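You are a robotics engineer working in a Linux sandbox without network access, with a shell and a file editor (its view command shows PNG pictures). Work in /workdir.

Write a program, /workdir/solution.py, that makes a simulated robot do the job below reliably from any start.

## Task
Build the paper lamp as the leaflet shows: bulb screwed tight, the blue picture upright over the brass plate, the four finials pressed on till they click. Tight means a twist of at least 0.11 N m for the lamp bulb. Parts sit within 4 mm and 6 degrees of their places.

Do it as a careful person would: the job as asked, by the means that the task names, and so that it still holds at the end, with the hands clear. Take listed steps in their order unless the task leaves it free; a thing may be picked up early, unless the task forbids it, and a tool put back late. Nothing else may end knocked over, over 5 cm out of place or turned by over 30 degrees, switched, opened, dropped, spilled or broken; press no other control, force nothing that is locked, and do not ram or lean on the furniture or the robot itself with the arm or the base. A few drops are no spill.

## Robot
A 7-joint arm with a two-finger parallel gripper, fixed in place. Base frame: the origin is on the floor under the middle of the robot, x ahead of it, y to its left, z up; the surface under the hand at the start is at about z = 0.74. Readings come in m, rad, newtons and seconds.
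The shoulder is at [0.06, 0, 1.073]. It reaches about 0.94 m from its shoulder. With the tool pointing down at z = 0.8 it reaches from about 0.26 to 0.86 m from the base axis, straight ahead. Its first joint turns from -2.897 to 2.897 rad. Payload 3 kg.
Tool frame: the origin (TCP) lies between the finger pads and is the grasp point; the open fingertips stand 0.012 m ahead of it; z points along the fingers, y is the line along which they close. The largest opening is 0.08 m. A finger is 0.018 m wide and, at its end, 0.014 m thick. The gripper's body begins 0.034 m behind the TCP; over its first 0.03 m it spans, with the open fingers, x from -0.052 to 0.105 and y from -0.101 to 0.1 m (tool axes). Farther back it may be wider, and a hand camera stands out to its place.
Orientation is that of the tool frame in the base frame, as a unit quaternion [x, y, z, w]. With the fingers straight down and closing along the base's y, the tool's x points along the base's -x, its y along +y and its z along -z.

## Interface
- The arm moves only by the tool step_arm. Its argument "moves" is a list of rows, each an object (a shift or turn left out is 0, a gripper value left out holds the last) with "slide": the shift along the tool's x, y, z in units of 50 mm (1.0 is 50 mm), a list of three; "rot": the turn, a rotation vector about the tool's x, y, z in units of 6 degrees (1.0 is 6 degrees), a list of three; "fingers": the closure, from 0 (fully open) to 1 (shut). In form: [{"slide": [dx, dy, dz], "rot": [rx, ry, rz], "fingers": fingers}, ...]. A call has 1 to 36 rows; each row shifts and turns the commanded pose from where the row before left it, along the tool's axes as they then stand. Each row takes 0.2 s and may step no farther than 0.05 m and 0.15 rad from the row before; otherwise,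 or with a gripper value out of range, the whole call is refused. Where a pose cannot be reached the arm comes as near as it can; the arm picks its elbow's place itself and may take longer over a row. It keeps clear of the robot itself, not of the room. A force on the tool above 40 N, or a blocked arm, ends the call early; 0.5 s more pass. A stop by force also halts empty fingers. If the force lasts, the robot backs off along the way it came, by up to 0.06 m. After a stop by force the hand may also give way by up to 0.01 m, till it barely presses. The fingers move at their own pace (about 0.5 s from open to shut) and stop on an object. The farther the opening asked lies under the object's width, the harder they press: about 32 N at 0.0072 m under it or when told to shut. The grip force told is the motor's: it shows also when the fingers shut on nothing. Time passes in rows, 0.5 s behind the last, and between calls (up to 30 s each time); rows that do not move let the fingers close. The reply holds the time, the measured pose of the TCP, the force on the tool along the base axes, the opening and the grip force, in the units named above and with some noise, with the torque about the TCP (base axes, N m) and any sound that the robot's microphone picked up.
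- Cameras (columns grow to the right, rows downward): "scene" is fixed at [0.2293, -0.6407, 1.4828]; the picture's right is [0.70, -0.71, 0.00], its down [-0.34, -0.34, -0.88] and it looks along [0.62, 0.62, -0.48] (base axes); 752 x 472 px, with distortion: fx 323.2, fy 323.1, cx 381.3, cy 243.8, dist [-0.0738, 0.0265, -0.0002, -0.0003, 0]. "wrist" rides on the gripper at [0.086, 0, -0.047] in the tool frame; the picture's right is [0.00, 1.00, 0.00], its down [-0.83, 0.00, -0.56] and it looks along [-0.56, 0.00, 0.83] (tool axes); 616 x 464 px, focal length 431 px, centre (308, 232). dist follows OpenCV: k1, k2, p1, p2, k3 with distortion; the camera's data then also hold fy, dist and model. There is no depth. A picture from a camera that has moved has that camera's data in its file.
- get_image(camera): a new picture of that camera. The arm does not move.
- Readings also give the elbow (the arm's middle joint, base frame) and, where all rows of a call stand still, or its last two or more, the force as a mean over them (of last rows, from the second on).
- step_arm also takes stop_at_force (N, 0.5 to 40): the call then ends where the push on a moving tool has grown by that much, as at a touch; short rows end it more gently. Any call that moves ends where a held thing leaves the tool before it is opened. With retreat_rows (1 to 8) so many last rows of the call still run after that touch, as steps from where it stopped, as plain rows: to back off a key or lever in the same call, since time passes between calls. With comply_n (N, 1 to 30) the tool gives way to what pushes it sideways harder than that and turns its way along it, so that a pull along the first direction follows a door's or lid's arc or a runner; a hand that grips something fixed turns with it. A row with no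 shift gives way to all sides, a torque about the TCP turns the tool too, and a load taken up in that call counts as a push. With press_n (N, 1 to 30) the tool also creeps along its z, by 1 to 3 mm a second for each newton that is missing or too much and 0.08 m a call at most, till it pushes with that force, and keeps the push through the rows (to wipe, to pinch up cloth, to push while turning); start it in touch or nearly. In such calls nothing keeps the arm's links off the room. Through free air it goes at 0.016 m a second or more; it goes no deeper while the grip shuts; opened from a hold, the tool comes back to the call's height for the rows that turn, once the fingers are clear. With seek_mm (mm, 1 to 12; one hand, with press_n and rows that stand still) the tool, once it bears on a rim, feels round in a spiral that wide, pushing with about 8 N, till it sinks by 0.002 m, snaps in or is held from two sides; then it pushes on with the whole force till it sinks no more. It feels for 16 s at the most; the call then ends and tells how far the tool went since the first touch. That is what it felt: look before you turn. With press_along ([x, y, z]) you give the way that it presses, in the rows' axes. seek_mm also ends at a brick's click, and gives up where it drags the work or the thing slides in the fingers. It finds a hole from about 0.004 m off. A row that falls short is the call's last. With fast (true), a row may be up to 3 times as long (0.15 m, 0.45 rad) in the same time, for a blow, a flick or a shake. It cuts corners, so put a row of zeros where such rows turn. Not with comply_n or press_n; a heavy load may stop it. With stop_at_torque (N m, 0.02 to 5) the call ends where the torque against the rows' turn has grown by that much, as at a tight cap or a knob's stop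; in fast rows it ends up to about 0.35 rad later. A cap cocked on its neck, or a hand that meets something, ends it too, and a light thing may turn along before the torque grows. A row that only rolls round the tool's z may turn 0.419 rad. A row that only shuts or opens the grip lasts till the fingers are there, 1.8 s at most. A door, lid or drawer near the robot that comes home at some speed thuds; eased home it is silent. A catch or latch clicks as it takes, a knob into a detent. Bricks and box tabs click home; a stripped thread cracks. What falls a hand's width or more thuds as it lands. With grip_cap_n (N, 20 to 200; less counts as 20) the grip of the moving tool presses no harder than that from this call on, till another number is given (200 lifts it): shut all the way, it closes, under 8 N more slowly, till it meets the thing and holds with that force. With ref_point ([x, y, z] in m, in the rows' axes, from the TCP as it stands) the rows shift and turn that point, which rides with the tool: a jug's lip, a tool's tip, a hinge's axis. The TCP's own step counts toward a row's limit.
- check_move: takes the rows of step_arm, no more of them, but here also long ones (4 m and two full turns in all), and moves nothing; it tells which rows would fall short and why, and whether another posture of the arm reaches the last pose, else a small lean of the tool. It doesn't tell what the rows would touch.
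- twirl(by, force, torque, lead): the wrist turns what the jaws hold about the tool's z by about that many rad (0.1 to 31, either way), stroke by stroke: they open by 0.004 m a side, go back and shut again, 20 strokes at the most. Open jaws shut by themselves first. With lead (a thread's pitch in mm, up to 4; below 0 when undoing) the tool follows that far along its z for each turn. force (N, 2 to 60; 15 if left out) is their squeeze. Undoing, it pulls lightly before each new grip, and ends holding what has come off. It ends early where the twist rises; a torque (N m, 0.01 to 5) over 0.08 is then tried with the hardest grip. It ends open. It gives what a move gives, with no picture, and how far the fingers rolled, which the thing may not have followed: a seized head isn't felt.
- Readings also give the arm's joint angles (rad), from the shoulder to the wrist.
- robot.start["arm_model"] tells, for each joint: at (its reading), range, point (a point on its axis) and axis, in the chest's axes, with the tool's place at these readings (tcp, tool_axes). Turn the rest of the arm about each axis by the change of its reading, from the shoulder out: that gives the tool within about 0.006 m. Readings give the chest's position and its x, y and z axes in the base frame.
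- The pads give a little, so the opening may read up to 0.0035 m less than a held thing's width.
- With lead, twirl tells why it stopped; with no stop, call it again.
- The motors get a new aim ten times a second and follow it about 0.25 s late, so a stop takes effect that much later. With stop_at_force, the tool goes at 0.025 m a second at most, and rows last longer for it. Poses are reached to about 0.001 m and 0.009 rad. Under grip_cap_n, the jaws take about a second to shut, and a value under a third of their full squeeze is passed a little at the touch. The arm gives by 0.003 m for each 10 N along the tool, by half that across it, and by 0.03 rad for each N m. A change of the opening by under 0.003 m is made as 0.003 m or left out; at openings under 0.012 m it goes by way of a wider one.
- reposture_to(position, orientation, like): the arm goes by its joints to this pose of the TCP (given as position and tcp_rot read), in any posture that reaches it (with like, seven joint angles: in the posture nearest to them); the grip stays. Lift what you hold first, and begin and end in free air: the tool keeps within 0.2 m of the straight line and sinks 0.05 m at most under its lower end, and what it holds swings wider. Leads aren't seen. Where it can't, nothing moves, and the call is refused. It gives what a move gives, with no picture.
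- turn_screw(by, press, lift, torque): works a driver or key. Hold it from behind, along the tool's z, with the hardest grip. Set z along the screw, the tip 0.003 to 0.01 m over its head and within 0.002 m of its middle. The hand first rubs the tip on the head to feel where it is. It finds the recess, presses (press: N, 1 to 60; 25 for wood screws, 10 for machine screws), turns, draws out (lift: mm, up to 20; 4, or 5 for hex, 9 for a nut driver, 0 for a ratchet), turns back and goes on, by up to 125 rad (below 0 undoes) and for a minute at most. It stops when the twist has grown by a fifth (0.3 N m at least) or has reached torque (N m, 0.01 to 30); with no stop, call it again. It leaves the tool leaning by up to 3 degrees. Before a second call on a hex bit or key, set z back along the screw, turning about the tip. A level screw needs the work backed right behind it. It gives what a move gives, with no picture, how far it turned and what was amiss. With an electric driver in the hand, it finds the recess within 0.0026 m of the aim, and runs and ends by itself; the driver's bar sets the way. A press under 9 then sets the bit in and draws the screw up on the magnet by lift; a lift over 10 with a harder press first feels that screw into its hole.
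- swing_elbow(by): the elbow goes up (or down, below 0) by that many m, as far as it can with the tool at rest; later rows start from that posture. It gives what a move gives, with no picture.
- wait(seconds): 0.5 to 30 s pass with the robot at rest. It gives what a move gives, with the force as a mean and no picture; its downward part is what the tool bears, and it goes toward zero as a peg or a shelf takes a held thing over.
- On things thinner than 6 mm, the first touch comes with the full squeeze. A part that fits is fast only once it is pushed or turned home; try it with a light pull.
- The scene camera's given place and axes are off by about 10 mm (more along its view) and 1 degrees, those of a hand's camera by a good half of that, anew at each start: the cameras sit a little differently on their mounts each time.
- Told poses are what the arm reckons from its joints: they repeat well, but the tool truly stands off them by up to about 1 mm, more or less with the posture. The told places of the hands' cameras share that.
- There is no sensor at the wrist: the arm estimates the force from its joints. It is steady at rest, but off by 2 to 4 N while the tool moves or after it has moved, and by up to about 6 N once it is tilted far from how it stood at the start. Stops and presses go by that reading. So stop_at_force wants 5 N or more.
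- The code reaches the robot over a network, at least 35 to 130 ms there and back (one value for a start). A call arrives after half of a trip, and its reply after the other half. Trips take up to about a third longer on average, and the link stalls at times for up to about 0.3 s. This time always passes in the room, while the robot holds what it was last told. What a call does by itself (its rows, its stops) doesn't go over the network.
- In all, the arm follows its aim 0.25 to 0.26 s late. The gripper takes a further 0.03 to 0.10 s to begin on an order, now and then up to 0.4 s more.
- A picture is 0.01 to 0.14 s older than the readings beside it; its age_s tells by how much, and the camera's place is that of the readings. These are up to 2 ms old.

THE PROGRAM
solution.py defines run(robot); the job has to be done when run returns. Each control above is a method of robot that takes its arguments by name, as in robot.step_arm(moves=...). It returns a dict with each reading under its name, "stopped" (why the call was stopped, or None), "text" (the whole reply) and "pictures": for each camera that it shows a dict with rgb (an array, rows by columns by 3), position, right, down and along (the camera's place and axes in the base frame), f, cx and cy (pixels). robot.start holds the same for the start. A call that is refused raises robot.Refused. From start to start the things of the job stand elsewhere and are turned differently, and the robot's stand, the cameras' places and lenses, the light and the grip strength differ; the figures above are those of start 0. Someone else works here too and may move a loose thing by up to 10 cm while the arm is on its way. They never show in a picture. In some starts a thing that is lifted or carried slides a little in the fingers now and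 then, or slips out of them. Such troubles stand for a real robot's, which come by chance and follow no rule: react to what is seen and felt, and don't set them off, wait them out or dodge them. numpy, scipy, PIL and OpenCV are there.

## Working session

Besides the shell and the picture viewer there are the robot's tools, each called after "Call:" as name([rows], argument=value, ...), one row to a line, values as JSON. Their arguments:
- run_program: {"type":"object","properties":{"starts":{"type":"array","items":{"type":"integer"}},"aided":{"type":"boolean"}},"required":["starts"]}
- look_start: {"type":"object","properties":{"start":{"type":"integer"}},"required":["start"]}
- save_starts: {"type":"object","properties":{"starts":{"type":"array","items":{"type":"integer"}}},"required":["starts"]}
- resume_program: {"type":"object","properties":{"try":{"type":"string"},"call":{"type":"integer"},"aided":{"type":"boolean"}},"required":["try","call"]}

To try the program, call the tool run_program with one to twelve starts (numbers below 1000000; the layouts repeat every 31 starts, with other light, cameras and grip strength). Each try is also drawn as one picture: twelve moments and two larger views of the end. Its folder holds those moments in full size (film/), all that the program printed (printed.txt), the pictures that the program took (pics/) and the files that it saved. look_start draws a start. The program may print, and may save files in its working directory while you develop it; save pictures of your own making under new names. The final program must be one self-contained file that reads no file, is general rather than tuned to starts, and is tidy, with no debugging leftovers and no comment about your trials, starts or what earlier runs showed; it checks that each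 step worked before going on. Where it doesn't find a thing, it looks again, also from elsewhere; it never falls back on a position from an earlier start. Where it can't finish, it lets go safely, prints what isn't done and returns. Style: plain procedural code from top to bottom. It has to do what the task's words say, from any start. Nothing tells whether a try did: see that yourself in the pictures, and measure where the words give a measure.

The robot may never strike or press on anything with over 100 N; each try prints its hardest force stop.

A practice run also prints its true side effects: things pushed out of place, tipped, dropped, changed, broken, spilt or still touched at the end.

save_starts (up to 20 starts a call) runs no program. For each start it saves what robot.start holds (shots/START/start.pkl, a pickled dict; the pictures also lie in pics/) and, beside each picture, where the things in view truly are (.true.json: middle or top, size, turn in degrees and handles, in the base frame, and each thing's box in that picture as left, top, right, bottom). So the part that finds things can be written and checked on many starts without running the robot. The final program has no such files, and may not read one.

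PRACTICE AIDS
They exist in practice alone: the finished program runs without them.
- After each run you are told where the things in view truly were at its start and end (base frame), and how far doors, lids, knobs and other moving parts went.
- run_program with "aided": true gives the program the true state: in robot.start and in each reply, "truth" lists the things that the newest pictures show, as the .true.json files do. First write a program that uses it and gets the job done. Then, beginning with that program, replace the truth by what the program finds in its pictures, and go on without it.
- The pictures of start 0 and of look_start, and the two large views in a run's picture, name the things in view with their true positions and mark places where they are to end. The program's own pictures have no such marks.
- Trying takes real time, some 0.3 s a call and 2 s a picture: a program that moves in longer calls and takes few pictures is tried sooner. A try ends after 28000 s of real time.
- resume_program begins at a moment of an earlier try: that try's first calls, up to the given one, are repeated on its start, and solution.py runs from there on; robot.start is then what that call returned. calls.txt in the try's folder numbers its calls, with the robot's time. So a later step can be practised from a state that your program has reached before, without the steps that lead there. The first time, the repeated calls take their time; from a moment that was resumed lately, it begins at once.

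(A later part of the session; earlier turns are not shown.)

Call:
run_program(starts=[179,180,181,182,183,184,185,186,189,190,192,196], aided=true)

```text
start 179: the program ran to its end; ended at 911 s after 499 calls; force stops 0; side effects: none; picture: runs/024_start179/film.png
truly, at the start (base frame, m): paper lamp base middle [0.699, 0.164, 0.767], turned 39.0 degrees; lamp post middle [0.7, 0.515, 0.847], turned 0.0 degrees; lamp post middle [0.7, 0.465, 0.847], turned -90.0 degrees; lamp post middle [0.7, 0.415, 0.847], turned 90.0 degrees; lamp post middle [0.7, 0.365, 0.847], turned 180.0 degrees; white lattice panel middle [0.713, -0.12, 0.825], turned -90.0 degrees; white lattice panel middle [0.663, -0.12, 0.825], turned -90.0 degrees; white lattice panel middle [0.617, -0.12, 0.825], turned -90.0 degrees; blue picture panel middle [0.563, -0.12, 0.825], turned -90.0 degrees; lamp top frame middle [0.522, 0.572, 0.769], turned -94.0 degrees; lamp bulb middle [0.501, -0.204, 0.755], turned 9.0 degrees; brass finial middle [0.753, 0.017, 0.749], turned 18.0 degrees; brass finial middle [0.425, 0.283, 0.749], turned 115.0 degrees; brass finial middle [0.583, 0.003, 0.749], turned 121.0 degrees; brass finial middle [0.439, 0.086, 0.749], turned -1.0 degrees
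truly, at the end (base frame, m): paper lamp base middle [0.698, 0.164, 0.767], turned 39.0 degrees; lamp post middle [0.614, 0.173, 0.858], turned -51.0 degrees; lamp post middle [0.707, 0.249, 0.857], turned -141.0 degrees; lamp post middle [0.69, 0.08, 0.857], turned 39.0 degrees; lamp post middle [0.783, 0.156, 0.858], turned 129.0 degrees; white lattice panel middle [0.745, 0.202, 0.853], turned 129.0 degrees; white lattice panel middle [0.661, 0.211, 0.853], turned -141.0 degrees; white lattice panel middle [0.651, 0.127, 0.853], turned -51.0 degrees; blue picture panel middle [0.737, 0.119, 0.853], turned 39.0 degrees; lamp top frame middle [0.698, 0.164, 0.963], turned -141.0 degrees; brass finial middle [0.69, 0.08, 0.962], turned -67.0 degrees; brass finial middle [0.783, 0.156, 0.962], turned -70.0 degrees; brass finial middle [0.614, 0.173, 0.962], turned 153.0 degrees; brass finial middle [0.707, 0.249, 0.962], turned 22.0 degrees
54 Trouble: the bulb is not to be seen.
774 Trouble: the finial is not where it should be.
911 Not seen in place: ['post:0', 'panel:0', 'panel:3']

start 180: the program ran to its end; ended at 819 s after 447 calls; force stops 0; side effects: none; picture: runs/024_start180/film.png
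truly, at the start (base frame, m): paper lamp base middle [0.566, 0.188, 0.767], turned 25.0 degrees; lamp post middle [0.7, 0.465, 0.847], turned 0.0 degrees; lamp post middle [0.7, 0.415, 0.847], turned -90.0 degrees; lamp post middle [0.7, 0.365, 0.847], turned 90.0 degrees; lamp post middle [0.7, 0.315, 0.847], turned 180.0 degrees; white lattice panel middle [0.713, -0.17, 0.825], turned -90.0 degrees; white lattice panel middle [0.663, -0.17, 0.825], turned -90.0 degrees; white lattice panel middle [0.617, -0.17, 0.825], turned -90.0 degrees; blue picture panel middle [0.563, -0.17, 0.825], turned -90.0 degrees; lamp top frame middle [0.541, 0.504, 0.769], turned -153.0 degrees; lamp bulb middle [0.468, 0.006, 0.755], turned 173.0 degrees; brass finial middle [0.528, -0.064, 0.749], turned 161.0 degrees; brass finial middle [0.775, -0.083, 0.749], turned 56.0 degrees; brass finial middle [0.625, 0.01, 0.749], turned -125.0 degrees; brass finial middle [0.777, 0.087, 0.749], turned 159.0 degrees
truly, at the end (base frame, m): paper lamp base middle [0.565, 0.188, 0.767], turned 25.0 degrees; lamp post middle [0.536, 0.109, 0.857], turned 24.0 degrees; lamp post middle [0.486, 0.218, 0.858], turned -66.0 degrees; lamp post middle [0.645, 0.159, 0.858], turned 114.0 degrees; lamp post middle [0.595, 0.268, 0.857], turned -156.0 degrees; white lattice panel middle [0.621, 0.213, 0.853], turned 115.0 degrees; white lattice panel middle [0.541, 0.244, 0.853], turned -156.0 degrees; white lattice panel middle [0.511, 0.165, 0.853], turned -66.0 degrees; blue picture panel middle [0.591, 0.135, 0.853], turned 24.0 degrees; lamp top frame middle [0.565, 0.189, 0.963], turned -155.0 degrees; brass finial middle [0.645, 0.159, 0.962], turned -67.0 degrees; brass finial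 middle [0.536, 0.109, 0.962], turned -59.0 degrees; brass finial middle [0.595, 0.268, 0.962], turned 134.0 degrees; brass finial middle [0.486, 0.218, 0.962], turned 151.0 degrees
819 Not seen in place: ['panel:3']

start 181: the program ran to its end; ended at 973 s after 540 calls; force stops 0; side effects: none; picture: runs/024_start181/film.png
truly, at the start (base frame, m): paper lamp base middle [0.76, 0.009, 0.767], turned 48.0 degrees; lamp post middle [0.75, 0.365, 0.847], turned 0.0 degrees; lamp post middle [0.75, 0.315, 0.847], turned -90.0 degrees; lamp post middle [0.75, 0.265, 0.847], turned 90.0 degrees; lamp post middle [0.75, 0.215, 0.847], turned 180.0 degrees; white lattice panel middle [0.763, -0.27, 0.825], turned -90.0 degrees; white lattice panel middle [0.713, -0.27, 0.825], turned -90.0 degrees; white lattice panel middle [0.667, -0.27, 0.825], turned -90.0 degrees; blue picture panel middle [0.613, -0.27, 0.825], turned -90.0 degrees; lamp top frame middle [0.612, 0.293, 0.769], turned 171.0 degrees; lamp bulb middle [0.587, -0.03, 0.755], turned 52.0 degrees; brass finial middle [0.612, 0.129, 0.749], turned 94.0 degrees; brass finial middle [0.475, 0.065, 0.749], turned -32.0 degrees; brass finial middle [0.483, -0.049, 0.749], turned -142.0 degrees; brass finial middle [0.685, -0.147, 0.749], turned -169.0 degrees
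truly, at the end (base frame, m): paper lamp base middle [0.721, 0.009, 0.767], turned 47.0 degrees; lamp post middle [0.636, 0.007, 0.857], turned -43.0 degrees; lamp post middle [0.719, 0.094, 0.857], turned -133.0 degrees; lamp post middle [0.724, -0.075, 0.858], turned 47.0 degrees; lamp post middle [0.806, 0.012, 0.857], turned 137.0 degrees; white lattice panel middle [0.762, 0.054, 0.853], turned 137.0 degrees; white lattice panel middle [0.678, 0.051, 0.853], turned -134.0 degrees; white lattice panel middle [0.68, -0.034, 0.853], turned -43.0 degrees; blue picture panel middle [0.765, -0.032, 0.853], turned 46.0 degrees; lamp top frame middle [0.721, 0.01, 0.963], turned -133.0 degrees; brass finial middle [0.724, -0.075, 0.962], turned -105.0 degrees; brass finial middle [0.636, 0.007, 0.962], turned 112.0 degrees; brass finial middle [0.719, 0.094, 0.962], turned 115.0 degrees; brass finial middle [0.806, 0.012, 0.962], turned -75.0 degrees
745 Trouble: the finial slipped out of the fingers.
880 Trouble: the finial slipped out of the fingers.
973 Not seen in place: ['post:3', 'panel:0', 'panel:3']

start 182: the program ran to its end; ended at 953 s after 534 calls; force stops 0; side effects: none; picture: runs/024_start182/film.png
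truly, at the start (base frame, m): paper lamp base middle [0.838, 0.08, 0.767], turned 59.0 degrees; lamp post middle [0.8, 0.415, 0.847], turned 0.0 degrees; lamp post middle [0.8, 0.365, 0.847], turned -90.0 degrees; lamp post middle [0.8, 0.315, 0.847], turned 90.0 degrees; lamp post middle [0.8, 0.265, 0.847], turned 180.0 degrees; white lattice panel middle [0.813, -0.22, 0.825], turned -90.0 degrees; white lattice panel middle [0.763, -0.22, 0.825], turned -90.0 degrees; white lattice panel middle [0.717, -0.22, 0.825], turned -90.0 degrees; blue picture panel middle [0.663, -0.22, 0.825], turned -90.0 degrees; lamp top frame middle [0.638, 0.404, 0.769], turned -143.0 degrees; lamp bulb middle [0.666, -0.064, 0.755], turned 53.0 degrees; brass finial middle [0.538, 0.196, 0.749], turned 152.0 degrees; brass finial middle [0.645, 0.02, 0.749], turned -62.0 degrees; brass finial middle [0.544, 0.024, 0.749], turned -82.0 degrees; brass finial middle [0.634, 0.12, 0.749], turned 154.0 degrees
truly, at the end (base frame, m): paper lamp base middle [0.72, 0.099, 0.767], turned 58.0 degrees; lamp post middle [0.638, 0.081, 0.857], turned -33.0 degrees; lamp post middle [0.702, 0.183, 0.858], turned -123.0 degrees; lamp post middle [0.739, 0.016, 0.857], turned 58.0 degrees; lamp post middle [0.803, 0.118, 0.857], turned 147.0 degrees; white lattice panel middle [0.67, 0.133, 0.853], turned -122.0 degrees; white lattice panel middle [0.752, 0.151, 0.853], turned 147.0 degrees; white lattice panel middle [0.689, 0.048, 0.853], turned -33.0 degrees; blue picture panel middle [0.771, 0.067, 0.853], turned 58.0 degrees; lamp top frame middle [0.72, 0.1, 0.963], turned -122.0 degrees; brass finial middle [0.638, 0.081, 0.962], turned -126.0 degrees; brass finial middle [0.702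, 0.183, 0.962], turned 123.0 degrees; brass finial middle [0.739, 0.016, 0.962], turned -99.0 degrees; brass finial middle [0.803, 0.118, 0.962], turned -94.0 degrees
953 Not seen in place: ['post:3', 'panel:0', 'panel:2']

start 183: the program ran to its end; ended at 790 s after 419 calls; force stops 0; side effects: none; picture: runs/024_start183/film.png
truly, at the start (base frame, m): paper lamp base middle [0.545, 0.078, 0.767], turned 64.0 degrees; lamp post middle [0.7, 0.465, 0.847], turned 0.0 degrees; lamp post middle [0.7, 0.415, 0.847], turned -90.0 degrees; lamp post middle [0.7, 0.365, 0.847], turned 90.0 degrees; lamp post middle [0.7, 0.315, 0.847], turned 180.0 degrees; white lattice panel middle [0.713, -0.17, 0.825], turned -90.0 degrees; white lattice panel middle [0.663, -0.17, 0.825], turned -90.0 degrees; white lattice panel middle [0.617, -0.17, 0.825], turned -90.0 degrees; blue picture panel middle [0.563, -0.17, 0.825], turned -90.0 degrees; lamp top frame middle [0.532, 0.469, 0.769], turned -180.0 degrees; lamp bulb middle [0.809, 0.046, 0.755], turned 4.0 degrees; brass finial middle [0.604, 0.26, 0.749], turned -18.0 degrees; brass finial middle [0.689, 0.213, 0.749], turned -110.0 degrees; brass finial middle [0.485, 0.281, 0.749], turned 1.0 degrees; brass finial middle [0.73, 0.264, 0.749], turned 142.0 degrees
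truly, at the end (base frame, m): paper lamp base middle [0.545, 0.078, 0.767], turned 64.0 degrees; lamp post middle [0.465, 0.049, 0.857], turned -26.0 degrees; lamp post middle [0.517, 0.158, 0.858], turned -116.0 degrees; lamp post middle [0.572, -0.003, 0.858], turned 64.0 degrees; lamp post middle [0.624, 0.105, 0.857], turned 154.0 degrees; white lattice panel middle [0.57, 0.132, 0.853], turned 154.0 degrees; white lattice panel middle [0.519, 0.023, 0.853], turned -26.0 degrees; white lattice panel middle [0.491, 0.104, 0.853], turned -116.0 degrees; blue picture panel middle [0.598, 0.051, 0.853], turned 64.0 degrees; lamp top frame middle [0.545, 0.077, 0.963], turned 64.0 degrees; brass finial middle [0.624, 0.105, 0.962], turned -45.0 degrees; brass finial middle [0.465, 0.049, 0.962], turned -113.0 degrees; brass finial middle [0.517, 0.158, 0.962], turned 91.0 degrees; brass finial middle [0.572, -0.004, 0.962], turned -74.0 degrees
790 Not seen in place: ['panel:0']

start 184: the program ran to its end; ended at 449 s after 287 calls; force stops 0; side effects: none; picture: runs/024_start184/film.png
truly, at the start (base frame, m): paper lamp base middle [0.729, 0.096, 0.767], turned 100.0 degrees; lamp post middle [0.7, 0.465, 0.847], turned 0.0 degrees; lamp post middle [0.7, 0.415, 0.847], turned -90.0 degrees; lamp post middle [0.7, 0.365, 0.847], turned 90.0 degrees; lamp post middle [0.7, 0.315, 0.847], turned 180.0 degrees; white lattice panel middle [0.713, -0.17, 0.825], turned -90.0 degrees; white lattice panel middle [0.663, -0.17, 0.825], turned -90.0 degrees; white lattice panel middle [0.617, -0.17, 0.825], turned -90.0 degrees; blue picture panel middle [0.563, -0.17, 0.825], turned -90.0 degrees; lamp top frame middle [0.558, 0.44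, 0.769], turned 93.0 degrees; lamp bulb middle [0.459, 0.021, 0.755], turned 161.0 degrees; brass finial middle [0.688, -0.072, 0.749], turned 41.0 degrees; brass finial middle [0.416, 0.3, 0.749], turned 40.0 degrees; brass finial middle [0.502, 0.119, 0.749], turned 108.0 degrees; brass finial middle [0.747, 0.236, 0.749], turned 144.0 degrees
truly, at the end (base frame, m): paper lamp base middle [0.721, 0.097, 0.767], turned 100.0 degrees; lamp post middle [0.7, 0.465, 0.847], turned 0.0 degrees; lamp post middle [0.7, 0.415, 0.847], turned -90.0 degrees; lamp post middle [0.7, 0.365, 0.847], turned 90.0 degrees; lamp post middle [0.7, 0.315, 0.847], turned 180.0 degrees; white lattice panel middle [0.713, -0.17, 0.825], turned -90.0 degrees; white lattice panel middle [0.663, -0.17, 0.825], turned -90.0 degrees; white lattice panel middle [0.617, -0.17, 0.825], turned -90.0 degrees; blue picture panel middle [0.563, -0.17, 0.825], turned -90.0 degrees; lamp top frame middle [0.558, 0.44, 0.769], turned 93.0 degrees; lamp bulb middle [0.723, 0.086, 0.827], turned -95.0 degrees; brass finial middle [0.688, -0.072, 0.749], turned 41.0 degrees; brass finial middle [0.416, 0.3, 0.749], turned 40.0 degrees; brass finial middle [0.502, 0.119, 0.749], turned 108.0 degrees; brass finial middle [0.747, 0.236, 0.749], turned 144.0 degrees; paper lamp leaflet middle [0.951, 0.214, 0.873], turned -90.0 degrees
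176 Trouble: the bulb does not go into its seat.
290 Trouble: the bulb is not in its seat.
330 Trouble: the bulb is not where it should be.
368 Trouble: the bulb is not where it should be.
409 Trouble: the bulb is not where it should be.
449 Trouble: the bulb is not where it should be.
449 Not done.

start 185: the program ran to its end; ended at 753 s after 421 calls; force stops 0; side effects: none; picture: runs/024_start185/film.png
truly, at the start (base frame, m): paper lamp base middle [0.611, 0.192, 0.767], turned 21.0 degrees; lamp post middle [0.75, 0.465, 0.847], turned 0.0 degrees; lamp post middle [0.75, 0.415, 0.847], turned -90.0 degrees; lamp post middle [0.75, 0.365, 0.847], turned 90.0 degrees; lamp post middle [0.75, 0.315, 0.847], turned 180.0 degrees; white lattice panel middle [0.763, -0.17, 0.825], turned -90.0 degrees; white lattice panel middle [0.713, -0.17, 0.825], turned -90.0 degrees; white lattice panel middle [0.667, -0.17, 0.825], turned -90.0 degrees; blue picture panel middle [0.613, -0.17, 0.825], turned -90.0 degrees; lamp top frame middle [0.614, 0.449, 0.769], turned 51.0 degrees; lamp bulb middle [0.654, 0.006, 0.755], turned 78.0 degrees; brass finial middle [0.831, 0.171, 0.749], turned -7.0 degrees; brass finial middle [0.465, -0.039, 0.749], turned -60.0 degrees; brass finial middle [0.477, 0.282, 0.749], turned 71.0 degrees; brass finial middle [0.588, -0.037, 0.749], turned 143.0 degrees
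truly, at the end (base frame, m): paper lamp base middle [0.611, 0.191, 0.767], turned 21.0 degrees; lamp post middle [0.533, 0.226, 0.857], turned -69.0 degrees; lamp post middle [0.576, 0.113, 0.857], turned 21.0 degrees; lamp post middle [0.645, 0.269, 0.857], turned -159.0 degrees; lamp post middle [0.688, 0.157, 0.857], turned 111.0 degrees; white lattice panel middle [0.589, 0.247, 0.853], turned -159.0 degrees; white lattice panel middle [0.554, 0.17, 0.853], turned -69.0 degrees; blue picture panel middle [0.632, 0.134, 0.853], turned 21.0 degrees; lamp top frame middle [0.61, 0.191, 0.963], turned 22.0 degrees; brass finial middle [0.688, 0.157, 0.962], turned -35.0 degrees; brass finial middle [0.645, 0.269, 0.962], turned 108.0 degrees; brass finial middle [0.533, 0.226, 0.962], turned 137.0 degrees; brass finial middle [0.588, -0.037, 0.749], turned 143.0 degrees
753 Trouble: no free route.
753 Trouble: no free route.
753 Trouble: no free route.
753 Trouble: no free route.
753 Trouble: no free route.
753 Trouble: no free route.
753 Not done.

start 186: the program ran to its end; ended at 929 s after 532 calls; force stops 0; side effects: none; picture: runs/024_start186/film.png
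truly, at the start (base frame, m): paper lamp base middle [0.605, -0.013, 0.767], turned 91.0 degrees; lamp post middle [0.7, 0.365, 0.847], turned 0.0 degrees; lamp post middle [0.7, 0.315, 0.847], turned -90.0 degrees; lamp post middle [0.7, 0.265, 0.847], turned 90.0 degrees; lamp post middle [0.7, 0.215, 0.847], turned 180.0 degrees; white lattice panel middle [0.713, -0.27, 0.825], turned -90.0 degrees; white lattice panel middle [0.663, -0.27, 0.825], turned -90.0 degrees; white lattice panel middle [0.617, -0.27, 0.825], turned -90.0 degrees; blue picture panel middle [0.563, -0.27, 0.825], turned -90.0 degrees; lamp top frame middle [0.549, 0.401, 0.769], turned -4.0 degrees; lamp bulb middle [0.487, -0.247, 0.755], turned -71.0 degrees; brass finial middle [0.454, 0.196, 0.749], turned -39.0 degrees; brass finial middle [0.567, 0.148, 0.749], turned 143.0 degrees; brass finial middle [0.68, 0.107, 0.749], turned -169.0 degrees; brass finial middle [0.488, -0.082, 0.749], turned -15.0 degrees
truly, at the end (base frame, m): paper lamp base middle [0.605, -0.013, 0.767], turned 88.0 degrees; lamp post middle [0.667, 0.046, 0.857], turned 179.0 degrees; lamp post middle [0.547, 0.049, 0.858], turned -92.0 degrees; lamp post middle [0.664, -0.075, 0.858], turned 89.0 degrees; lamp post middle [0.544, -0.071, 0.857], turned -2.0 degrees; white lattice panel middle [0.607, 0.047, 0.853], turned 178.0 degrees; white lattice panel middle [0.546, -0.011, 0.853], turned -92.0 degrees; white lattice panel middle [0.605, -0.073, 0.853], turned -2.0 degrees; blue picture panel middle [0.665, -0.015, 0.853], turned 89.0 degrees; lamp top frame middle [0.606, -0.013, 0.963], turned -91.0 degrees; brass finial middle [0.547, 0.049, 0.962], turned 134.0 degrees; brass finial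 middle [0.544, -0.071, 0.962], turned -88.0 degrees; brass finial middle [0.667, 0.046, 0.962], turned 63.0 degrees; brass finial middle [0.664, -0.074, 0.962], turned -80.0 degrees
287 Trouble: the post slipped out of the fingers.
788 Trouble: the finial slipped out of the fingers.
929 Not seen in place: ['panel:0']

start 189: the program ran to its end; ended at 744 s after 432 calls; force stops 0; side effects: an post2 is still touched; picture: runs/024_start189/film.png
truly, at the start (base frame, m): paper lamp base middle [0.77, 0.043, 0.767], turned -98.0 degrees; lamp post middle [0.75, 0.515, 0.847], turned 0.0 degrees; lamp post middle [0.75, 0.465, 0.847], turned -90.0 degrees; lamp post middle [0.75, 0.415, 0.847], turned 90.0 degrees; lamp post middle [0.75, 0.365, 0.847], turned 180.0 degrees; white lattice panel middle [0.763, -0.12, 0.825], turned -90.0 degrees; white lattice panel middle [0.713, -0.12, 0.825], turned -90.0 degrees; white lattice panel middle [0.667, -0.12, 0.825], turned -90.0 degrees; blue picture panel middle [0.613, -0.12, 0.825], turned -90.0 degrees; lamp top frame middle [0.607, 0.472, 0.769], turned 61.0 degrees; lamp bulb middle [0.546, 0.084, 0.755], turned 146.0 degrees; brass finial middle [0.764, 0.18, 0.749], turned -160.0 degrees; brass finial middle [0.727, 0.244, 0.749], turned -5.0 degrees; brass finial middle [0.496, -0.064, 0.749], turned 4.0 degrees; brass finial middle [0.467, -0.125, 0.749], turned 86.0 degrees
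truly, at the end (base frame, m): paper lamp base middle [0.719, 0.074, 0.767], turned -90.0 degrees; lamp post middle [0.75, 0.515, 0.847], turned 0.0 degrees; lamp post middle [0.66, 0.133, 0.905], turned -90.0 degrees; lamp post middle [0.779, 0.013, 0.857], turned 90.0 degrees; lamp post middle [0.78, 0.133, 0.857], turned 179.0 degrees; white lattice panel middle [0.763, -0.12, 0.825], turned -90.0 degrees; white lattice panel middle [0.713, -0.12, 0.825], turned -90.0 degrees; white lattice panel middle [0.667, -0.12, 0.825], turned -90.0 degrees; blue picture panel middle [0.613, -0.12, 0.825], turned -90.0 degrees; lamp top frame middle [0.607, 0.472, 0.769], turned 61.0 degrees; lamp bulb middle [0.719, 0.074, 0.807], turned 98.0 degrees; brass finial middle [0.76, 0.267, 0.749], turned 145.0 degrees; brass finial middle [0.696, 0.276, 0.749], turned 140.0 degrees; brass finial middle [0.496, -0.064, 0.749], turned 4.0 degrees; brass finial middle [0.467, -0.125, 0.749], turned 86.0 degrees; paper lamp leaflet middle [0.984, 0.197, 0.873], turned -92.0 degrees
412 Trouble: the base is not where it should be.
476 Trouble: the base is not where it should be.
543 Trouble: the base is not where it should be.
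610 Trouble: the base is not where it should be.
677 Trouble: the base is not where it should be.
744 Trouble: the base is not where it should be.
744 Not done.

start 190: the program ran to its end; ended at 690 s after 395 calls; force stops 0; side effects: an post2 is still touched; picture: runs/024_start190/film.png
truly, at the start (base frame, m): paper lamp base middle [0.693, 0.157, 0.767], turned -81.0 degrees; lamp post middle [0.75, 0.515, 0.847], turned 0.0 degrees; lamp post middle [0.75, 0.465, 0.847], turned -90.0 degrees; lamp post middle [0.75, 0.415, 0.847], turned 90.0 degrees; lamp post middle [0.75, 0.365, 0.847], turned 180.0 degrees; white lattice panel middle [0.763, -0.12, 0.825], turned -90.0 degrees; white lattice panel middle [0.713, -0.12, 0.825], turned -90.0 degrees; white lattice panel middle [0.667, -0.12, 0.825], turned -90.0 degrees; blue picture panel middle [0.613, -0.12, 0.825], turned -90.0 degrees; lamp top frame middle [0.604, 0.4, 0.769], turned -97.0 degrees; lamp bulb middle [0.491, 0.069, 0.755], turned -37.0 degrees; brass finial middle [0.818, 0.192, 0.749], turned 28.0 degrees; brass finial middle [0.52, 0.209, 0.749], turned -46.0 degrees; brass finial middle [0.55, 0.081, 0.749], turned 116.0 degrees; brass finial middle [0.463, 0.39, 0.749], turned -140.0 degrees
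truly, at the end (base frame, m): paper lamp base middle [0.692, 0.158, 0.767], turned -82.0 degrees; lamp post middle [0.75, 0.515, 0.847], turned 0.0 degrees; lamp post middle [0.624, 0.208, 0.905], turned -82.0 degrees; lamp post middle [0.759, 0.106, 0.857], turned 98.0 degrees; lamp post middle [0.743, 0.226, 0.857], turned -172.0 degrees; white lattice panel middle [0.763, -0.12, 0.825], turned -90.0 degrees; white lattice panel middle [0.713, -0.12, 0.825], turned -90.0 degrees; white lattice panel middle [0.667, -0.12, 0.825], turned -90.0 degrees; blue picture panel middle [0.613, -0.12, 0.825], turned -90.0 degrees; lamp top frame middle [0.604, 0.4, 0.769], turned -97.0 degrees; lamp bulb middle [0.692, 0.158, 0.807], turned 90.0 degrees; brass finial middle [0.547, 0.249, 0.749], turned -177.0 degrees; brass finial middle [0.52, 0.209, 0.749], turned -46.0 degrees; brass finial middle [0.55, 0.081, 0.749], turned 116.0 degrees; brass finial middle [0.463, 0.39, 0.749], turned -140.0 degrees; paper lamp leaflet middle [0.965, 0.26, 0.873], turned -86.0 degrees
351 Trouble: the base is not where it should be.
419 Trouble: the base is not where it should be.
485 Trouble: the base is not where it should be.
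554 Trouble: the base is not where it should be.
621 Trouble: the base is not where it should be.
690 Trouble: the base is not where it should be.
690 Not done.

start 192: the program ran to its end; ended at 258 s after 170 calls; force stops 0; side effects: none; picture: runs/024_start192/film.png
truly, at the start (base frame, m): paper lamp base middle [0.723, -0.031, 0.767], turned -81.0 degrees; lamp post middle [0.75, 0.415, 0.847], turned 0.0 degrees; lamp post middle [0.75, 0.365, 0.847], turned -90.0 degrees; lamp post middle [0.75, 0.315, 0.847], turned 90.0 degrees; lamp post middle [0.75, 0.265, 0.847], turned 180.0 degrees; white lattice panel middle [0.763, -0.22, 0.825], turned -90.0 degrees; white lattice panel middle [0.713, -0.22, 0.825], turned -90.0 degrees; white lattice panel middle [0.667, -0.22, 0.825], turned -90.0 degrees; blue picture panel middle [0.613, -0.22, 0.825], turned -90.0 degrees; lamp top frame middle [0.612, 0.47, 0.769], turned -6.0 degrees; lamp bulb middle [0.704, -0.316, 0.755], turned -178.0 degrees; brass finial middle [0.764, 0.108, 0.749], turned -118.0 degrees; brass finial middle [0.605, 0.176, 0.749], turned -173.0 degrees; brass finial middle [0.664, 0.173, 0.749], turned -127.0 degrees; brass finial middle [0.56, 0.352, 0.749], turned -78.0 degrees
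truly, at the end (base frame, m): paper lamp base middle [0.723, -0.031, 0.767], turned -81.0 degrees; lamp post middle [0.75, 0.415, 0.847], turned 0.0 degrees; lamp post middle [0.75, 0.365, 0.847], turned -90.0 degrees; lamp post middle [0.75, 0.315, 0.847], turned 90.0 degrees; lamp post middle [0.75, 0.265, 0.847], turned 180.0 degrees; white lattice panel middle [0.763, -0.22, 0.825], turned -90.0 degrees; white lattice panel middle [0.713, -0.22, 0.825], turned -90.0 degrees; white lattice panel middle [0.667, -0.22, 0.825], turned -90.0 degrees; blue picture panel middle [0.613, -0.22, 0.825], turned -90.0 degrees; lamp top frame middle [0.612, 0.47, 0.769], turned -6.0 degrees; brass finial middle [0.765, 0.171, 0.749], turned 62.0 degrees; brass finial middle [0.605, 0.176, 0.749], turned -173.0 degrees; brass finial middle [0.664, 0.173, 0.749], turned -127.0 degrees; brass finial middle [0.56, 0.352, 0.749], turned -78.0 degrees
129 Trouble: the hand cannot get at the bulb.
157 Trouble: the hand cannot get at the bulb.
183 Trouble: the hand cannot get at the bulb.
210 Trouble: the hand cannot get at the bulb.
235 Trouble: the hand cannot get at the bulb.
258 Trouble: the hand cannot get at the bulb.
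258 Not done.

start 196: the program ran to its end; ended at 854 s after 450 calls; force stops 0; side effects: none; picture: runs/024_start196/film.png
truly, at the start (base frame, m): paper lamp base middle [0.663, 0.157, 0.767], turned 14.0 degrees; lamp post middle [0.7, 0.465, 0.847], turned 0.0 degrees; lamp post middle [0.7, 0.415, 0.847], turned -90.0 degrees; lamp post middle [0.7, 0.365, 0.847], turned 90.0 degrees; lamp post middle [0.7, 0.315, 0.847], turned 180.0 degrees; white lattice panel middle [0.713, -0.17, 0.825], turned -90.0 degrees; white lattice panel middle [0.663, -0.17, 0.825], turned -90.0 degrees; white lattice panel middle [0.617, -0.17, 0.825], turned -90.0 degrees; blue picture panel middle [0.563, -0.17, 0.825], turned -90.0 degrees; lamp top frame middle [0.546, 0.461, 0.769], turned 133.0 degrees; lamp bulb middle [0.497, -0.193, 0.755], turned -36.0 degrees; brass finial middle [0.489, 0.153, 0.749], turned -1.0 degrees; brass finial middle [0.561, -0.046, 0.749], turned 63.0 degrees; brass finial middle [0.603, 0.315, 0.749], turned -91.0 degrees; brass finial middle [0.522, -0.114, 0.749], turned -118.0 degrees
truly, at the end (base frame, m): paper lamp base middle [0.661, 0.157, 0.767], turned 13.0 degrees; lamp post middle [0.589, 0.202, 0.857], turned -77.0 degrees; lamp post middle [0.616, 0.085, 0.858], turned 13.0 degrees; lamp post middle [0.734, 0.112, 0.858], turned 103.0 degrees; lamp post middle [0.707, 0.229, 0.858], turned -167.0 degrees; white lattice panel middle [0.72, 0.171, 0.853], turned 103.0 degrees; white lattice panel middle [0.648, 0.216, 0.853], turned -167.0 degrees; white lattice panel middle [0.603, 0.143, 0.853], turned -77.0 degrees; blue picture panel middle [0.674, 0.098, 0.853], turned 13.0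 degrees; lamp top frame middle [0.661, 0.157, 0.963], turned -167.0 degrees; brass finial middle [0.733, 0.112, 0.962], turned -75.0 degrees; brass finial middle [0.707, 0.229, 0.962], turned 106.0 degrees; brass finial middle [0.616, 0.085, 0.962], turned -100.0 degrees; brass finial middle [0.589, 0.202, 0.962], turned 94.0 degrees
854 Not seen in place: ['panel:3']
```

```bash
cd /workdir; wc -l src/*.py; cat src/00_head.py src/10_plan.py
```

```text
  158 src/00_head.py
  130 src/10_plan.py
  122 src/20_move.py
  272 src/30_see.py
  220 src/40_stock.py
  267 src/50_handle.py
  233 src/60_job.py
 1402 total
"""Builds the paper lamp: bulb, four posts, three lattice panels, the picture, the top frame, four finials.

Every pose is a 4 x 4 matrix in the robot's base frame; lengths are in metres and angles in radians.
"""
import cv2
import numpy as np
from scipy import ndimage
from scipy.spatial.transform import Rotation

X, Y, Z = np.eye(3)
DEG = np.pi / 180
QUARTER = np.pi / 2
TABLE = 0.74
POSTS, PANELS, FINIALS = ([f"{kind}:{index}" for index in range(4)] for kind in ("post", "panel", "finial"))
PARTS = ["bulb", *POSTS, *PANELS, "frame", *FINIALS]

STATE = {}    # the robot, its last reply, the commanded pose and what the hand holds
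ARM = {}      # the arm's joint axes and limits
CAMERA = {}   # the wrist camera's mount, the error of that mount and the colour cast
WORLD = {}    # name -> pose of everything on the table; a name is a kind, or "kind:number"
HOMES = {}    # name -> the pose from which a thing was last taken, or where it was last seen
BUILT = {}    # name -> pose relative to the lamp's base, for the parts that are in place


class Trouble(Exception):
    """A step did not come off; it may be tried again after a new look."""


# ---------------------------------------------------------------- poses

def unit(v):
    return v / np.maximum(np.linalg.norm(v, axis=-1, keepdims=True), 1e-12)


def pose_of(rotation, place):
    pose = np.eye(4)
    pose[:3, :3], pose[:3, 3] = rotation, place
    return pose


def shift(v):
    return pose_of(np.eye(3), v)


def turn(v):
    return pose_of(Rotation.from_rotvec(v).as_matrix(), 0)


def upright(x, y, z, yaw):
    return shift((x, y, z)) @ turn(Z * yaw)


def invert(pose):
    return pose_of(pose[:3, :3].T, -pose[:3, :3].T @ pose[:3, 3])


def apply(pose, points):
    return np.asarray(points) @ pose[:3, :3].T + pose[:3, 3]


def yaw_of(pose):
    return np.arctan2(pose[1, 0], pose[0, 0])


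def heading(yaw):
    return np.array([np.cos(yaw), np.sin(yaw), 0])


def wrap(angle, period=2 * np.pi):
    return (angle + period / 2) % period - period / 2


def apart(a, b):
    return np.linalg.norm(a[:3, 3] - b[:3, 3])


def angle_between(a, b):
    return Rotation.from_matrix(a[:3, :3].T @ b[:3, :3]).magnitude()


def from_above(place, yaw, pitch=0.0):
    """Fingers down and the camera behind them as seen along yaw; pitch swings the fingers ahead."""
    return upright(*place, yaw) @ turn(Y * (np.pi - pitch))


def kind_of(name):
    return name.split(":")[0]


# ---------------------------------------------------------------- the kit

def solid(colour, profile, sides=32, stretch=(1, 1), at=(0, 0)):
    """A body with a regular section round z, from its profile of (height, radius) in millimetres."""
    angles = (np.arange(sides + 1) + 0.5) * 2 * np.pi / sides
    ring = np.stack([np.cos(angles), np.sin(angles)], 1) * stretch / np.cos(np.pi / sides)
    return colour, np.array([[(*(radius * point + at), height) for point in ring] for height, radius in profile]) / 1000


def cuboid(colour, half_x, half_y, low, high, at=(0, 0)):
    return solid(colour, [(low, 0), (low, 1), (high, 1), (high, 0)], 4, (half_x, half_y), at)


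CORNERS = np.array([(-1, -1), (1, -1), (1, 1), (-1, 1)])
GLOBE = [(47 - 19 * np.cos(angle), 19 * np.sin(angle)) for angle in np.linspace(62, 180, 11) * DEG]

# The base, the racks and the block have their origin on top, a post where its shoulder rests, the others
# at their bottom. The brass plate and the face of a panel look along -y; a post's grooves open to +x and +y.
SOLIDS = {
    "base": [cuboid("dark", 80, 80, -30, 0), solid("white", [(0, 16.2), (21, 16.2), (21, 0)]),
             *(cuboid("black", 6.4, 6.4, -0.1, 0, 60 * corner) for corner in CORNERS)],
    "post": [cuboid("dark", 10, 10, 0, 160), solid("wood", [(160, 4), (178, 4), (183, 1.75), (183, 0)]),
             cuboid("wood", 6, 6, -16, 0)],
    "panel": [cuboid("wood", 54, 2.5, 0, 158)],
    "frame": [solid("dark", [(6, 46), (0, 46), (0, 75), (12, 75), (12, 46), (6, 46)], 4), cuboid("dark", 72, 7, 46, 58),
              cuboid("dark", 6, 6, 12, 46, (58, 0)), cuboid("dark", 6, 6, 12, 46, (-58, 0))],
    "finial": [solid("brass", [(0, 0), (0, 9), (13.5, 9), (16.5, 6.3), (21.5, 8.7), (26, 7.7), (30.5, 3), (33.5, 0)])],
    "bulb": [solid("white", [(19, 9), *GLOBE]), solid("steel", [(0, 0), (0, 6), (2, 8.3), (19, 8.3)])],
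    "post rack": [cuboid("wood", 22.5, 100, -24, 0)],
    "panel rack": [cuboid("wood", 67.5, 95, -28, 0)],
    "block": [cuboid("wood", 25, 25, -24, 0)],
    "leaflet": [cuboid("white", 211, 2, 0, 300)],
    "table": [cuboid("table", 2000, 2000, -200, 0)],
    "unseen": [cuboid("table", 500, 1000, 0, 265)],     # stands for all things until they have been seen
    "lamp": [cuboid("table", 78, 78, 0, 252)],          # stands for the finished lamp when planning ahead
}
SHAPES = {kind: [((grid.max((0, 1)) + grid.min((0, 1))) / 2, np.ptp(grid, axis=(0, 1)) / 2) for _, grid in solids]
          for kind, solids in SOLIDS.items()}
SLOTS = (-0.075, -0.025, 0.025, 0.075)
CARRIES = {"base": BUILT, "post rack": {name: shift((0, y, 0)) for name, y in zip(POSTS, SLOTS)},
           "panel rack": {name: shift((0, y, -0.022)) for name, y in zip(PANELS, SLOTS)}}

# The hand without its fingers, as boxes (centre, half sizes): body, connector, camera and its stalk, flange.
HAND = [((0, 0, -0.052), (0.021, 0.102, 0.018)), ((0, 0, -0.118), (0.032, 0.104, 0.05)),
        ((-0.04, 0, -0.067), (0.013, 0.018, 0.023)), ((0.092, 0, -0.057), (0.019, 0.017, 0.02)),
        ((0.055, 0, -0.075), (0.03, 0.007, 0.02)), ((0, 0, -0.16), (0.046, 0.046, 0.06))]
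# The last two links, from the middle of the wrist: y is the axis of joint 6, and z that of joint 5 or 7.
FOREARM = [((0, 0, -0.24), (0.06, 0.06, 0.16)), ((0, 0.085, -0.07), (0.052, 0.046, 0.123))]
WRIST = [((0, 0, 0), (0.047, 0.05, 0.047)), ((-0.088, 0, -0.015), (0.046, 0.052, 0.067))]


def with_parts(name, pose):
    """The poses of a thing and of the parts that it carries, by name."""
    return {name: pose, **{part: pose @ seat for part, seat in CARRIES.get(name, {}).items()}}


def forget(name):
    """Takes a thing, and what it carries, off the table as it is known."""
    if name in WORLD:
        HOMES[name] = WORLD[name]
    for part in with_parts(name, np.eye(4)):
        WORLD.pop(part, None)


def finger_shape(opening):
    return [box for side in (1, -1) for box in (((0, side * (opening / 2 + 0.007), 0), (0.009, 0.007, 0.012)),
                                                ((0, side * (opening / 2 + 0.012), -0.023), (0.0105, 0.012, 0.011)))]


# ---------------------------------------------------------------- reach and clearance

def load_arm(start):
    model, chest = start["arm_model"], pose_of(np.array(start["chest axes"]).T, start["chest position"])
    tool = Rotation.from_matrix(np.array(model["tool_axes"]).T).as_matrix()
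    ARM.update(at=np.array(model["at"]), limits=np.array(model["range"]), points=apply(chest, model["point"]),
               axes=unit(np.array(model["axis"]) @ chest[:3, :3].T), tool=chest @ pose_of(tool, model["tcp"]))


def forward(joints):
    """The tool poses, joint places and joint axes for rows of joint angles."""
    moved, points, axes = np.tile(np.eye(4), (len(joints), 1, 1)), [], []
    for axis, point, angle in zip(ARM["axes"], ARM["points"], (joints - ARM["at"]).T[..., None, None]):
        points.append(moved[:, :3, :3] @ point + moved[:, :3, 3])
        axes.append(moved[:, :3, :3] @ axis)
        cross = np.cross(np.eye(3), axis)
        moved[:, :3, :3] = moved[:, :3, :3] @ (np.eye(3) + np.sin(angle) * cross + (1 - np.cos(angle)) * (cross @ cross))
        moved[:, :3, 3] = points[-1] - moved[:, :3, :3] @ point
    return moved @ ARM["tool"], np.stack(points, 1), np.stack(axes, 1)


def inverse(poses, joints, rounds=12, relax=False):
    """Joint angles for tool poses, from the given ones on; relax also brings the elbow upright."""
    low, high = ARM["limits"].T
    for count in range(rounds):
        tool, points, axes = forward(joints)
        swing = Rotation.from_matrix(poses[:, :3, :3] @ tool[:, :3, :3].transpose(0, 2, 1)).as_rotvec()
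        error = np.hstack([poses[:, :3, 3] - tool[:, :3, 3], 0.3 * swing])[..., None]
        rate = np.concatenate([np.cross(axes, tool[:, None, :3, 3] - points), 0.3 * axes], 2)
        pull = (joints * [0, 0, -0.3, 0, -0.05, 0, 0] * (relax and count < rounds - 5))[..., None]
        step = pull + rate @ np.linalg.solve(rate.transpose(0, 2, 1) @ rate + 2e-4 * np.eye(6),
                                             error - rate.transpose(0, 2, 1) @ pull)
        joints = joints + step[..., 0] * np.minimum(1, 0.5 / (np.abs(step).max(1) + 1e-9))
        joints[:, :6] = np.clip(joints[:, :6], low[:6], high[:6])
    return joints, np.linalg.norm(error[..., 0], axis=1)


def postures(paths):
    """For paths of tool poses (count, length, 4, 4): the best joint angles along each, and their cost."""
    low, high = ARM["limits"].T
    twists = (0, 1.5, -1.5)
    poses = np.concatenate([paths] * len(twists))
    joints = np.tile([0, 0.3, 0, 2.0, 0, 0.8, 0], (len(poses), 1))
    joints[:, 0] = np.arctan2(poses[:, 0, 1, 3], poses[:, 0, 0, 3])
    joints[:, 4] = np.repeat(twists, len(paths))
    off = forward(joints)[0][:, :3, :3].transpose(0, 2, 1) @ poses[:, 0, :3, :3]
    joints[:, 6] = np.arctan2(off[:, 1, 0] - off[:, 0, 1], off[:, 0, 0] + off[:, 1, 1])
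    joints, worst = inverse(poses[:, 0], joints, 26, relax=True)
    middle = (low[6] + high[6]) / 2
    joints[:, 6] = middle + wrap(joints[:, 6] - middle)
    along = [joints]
    for index in range(1, paths.shape[1]):
        joints, error = inverse(poses[:, index], joints, 9)
        along.append(joints)
        worst = np.maximum(worst, error)
    along = np.stack(along, 1)
    room = np.minimum(along - low, high - along).min((1, 2))
    room = np.minimum(room, along[..., 3].min(1) - 0.62)      # the elbow is straight at about 0.47
    cost = 0.1 * np.abs(along[:, 0, [2, 4]]).sum(1) + 0.3 * np.ptp(along, axis=1).max(1) + 2 * np.maximum(0.45 - room, 0)
    cost = np.where((worst < 0.001) & (room > 0.1), cost, np.inf).reshape(len(twists), -1)
    best, each = cost.argmin(0), np.arange(len(paths))
    return along[best * len(paths) + each], cost[best, each]


def boxes_of(shape, poses):
    """The poses (..., boxes, 4, 4) and half sizes of a shape's boxes."""
    return poses[..., None, :, :] @ np.array([shift(centre) for centre, _ in shape]), np.array([half for _, half in shape])


def world_boxes(skip=()):
    parts = [boxes_of(SHAPES[kind_of(name)], pose) for name, pose in WORLD.items() if name not in skip]
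    return np.concatenate([part[0] for part in parts]), np.concatenate([part[1] for part in parts])


def gaps(poses, halves, skip):
    """For boxes (count, boxes, 4, 4): how far each stays from the things on the table (5 cm at most)."""
    fixed, sizes = world_boxes(skip)
    centres = np.einsum("oji,nboj->nboi", fixed[:, :3, :3], poses[:, :, None, :3, 3] - fixed[:, :3, 3])
    rough = np.linalg.norm(np.maximum(np.abs(centres) - sizes, 0), axis=-1) - np.linalg.norm(halves, axis=1)[:, None]
    index, box, other = np.nonzero(rough < 0.05)
    own = (fixed[other, :3, :3].transpose(0, 2, 1) @ poses[index, box, :3, :3]).transpose(0, 2, 1)
    crossed = unit(np.cross(own[:, :, None], np.eye(3)).reshape(-1, 9, 3) + 1e-7 * X)
    axes = np.concatenate([np.broadcast_to(np.eye(3), own.shape), own, crossed], 1)
    spaces = (np.abs(axes @ centres[index, box, other, :, None]) - np.abs(axes) @ sizes[other, :, None]
              - np.abs(axes @ own.transpose(0, 2, 1)) @ halves[box, :, None])
    result = np.full(poses.shape[:2], 0.05)
    np.minimum.at(result, (index, box), spaces.max((1, 2)))
    return result


def hand_gap(tools, opening, skip=(), load=None):
    """The clearance of the hand, and of a load (name, pose in the hand). Fingers may come closer than the rest."""
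    gap = gaps(*boxes_of(finger_shape(opening) + HAND, tools), skip)
    gap = np.minimum(5 * gap[:, :4].min(1), gap[:, 4:].min(1))
    if load:
        gap = np.minimum(gap, gaps(*boxes_of(SHAPES[kind_of(load[0])], tools @ load[1]), skip).min(1))
    return gap


def arm_gap(joints, skip=()):
    """The clearance of the forearm and the wrist."""
    _, points, axes = forward(joints)
    link, result = np.tile(np.eye(4), (len(joints), 1, 1)), []
    for shape, along in ((FOREARM, axes[:, 4]), (WRIST, axes[:, 6])):
        link[:, :3] = np.stack([np.cross(axes[:, 5], along), axes[:, 5], along, points[:, 5]], 2)
        result.append(gaps(*boxes_of(shape, link), skip).min(1))
    return np.minimum(*result)


def rate_paths(paths, opening, skip=(), load=None):
    """The joint angles and a cost for each path of tool poses; the cost is infinite if it is blocked or out of reach."""
    paths = np.array(paths)
    gap = hand_gap(paths.reshape(-1, 4, 4), opening, skip, load).reshape(paths.shape[:2]).min(1)
    joints, cost = np.zeros(paths.shape[:2] + (7,)), np.full(len(paths), np.inf)
    free = np.flatnonzero(gap > 0.003)
    if len(free):
        joints[free], cost[free] = postures(paths[free])
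        gap[free] = np.minimum(gap[free], arm_gap(joints[free].reshape(-1, 7), skip).reshape(len(free), -1).min(1))
    return joints, np.where(gap > 0.003, cost + 60 * np.maximum(0.015 - gap, 0), np.inf)


def best_path(paths, penalties, opening, skip=(), load=None):
    """The index of the best of several paths, and the joint angles along it."""
    joints, cost = rate_paths(paths, opening, skip, load)
    best = int(np.argmin(cost + penalties))
    if np.isinf(cost[best]):
        raise Trouble("no free way for the hand")
    return best, joints[best]
```

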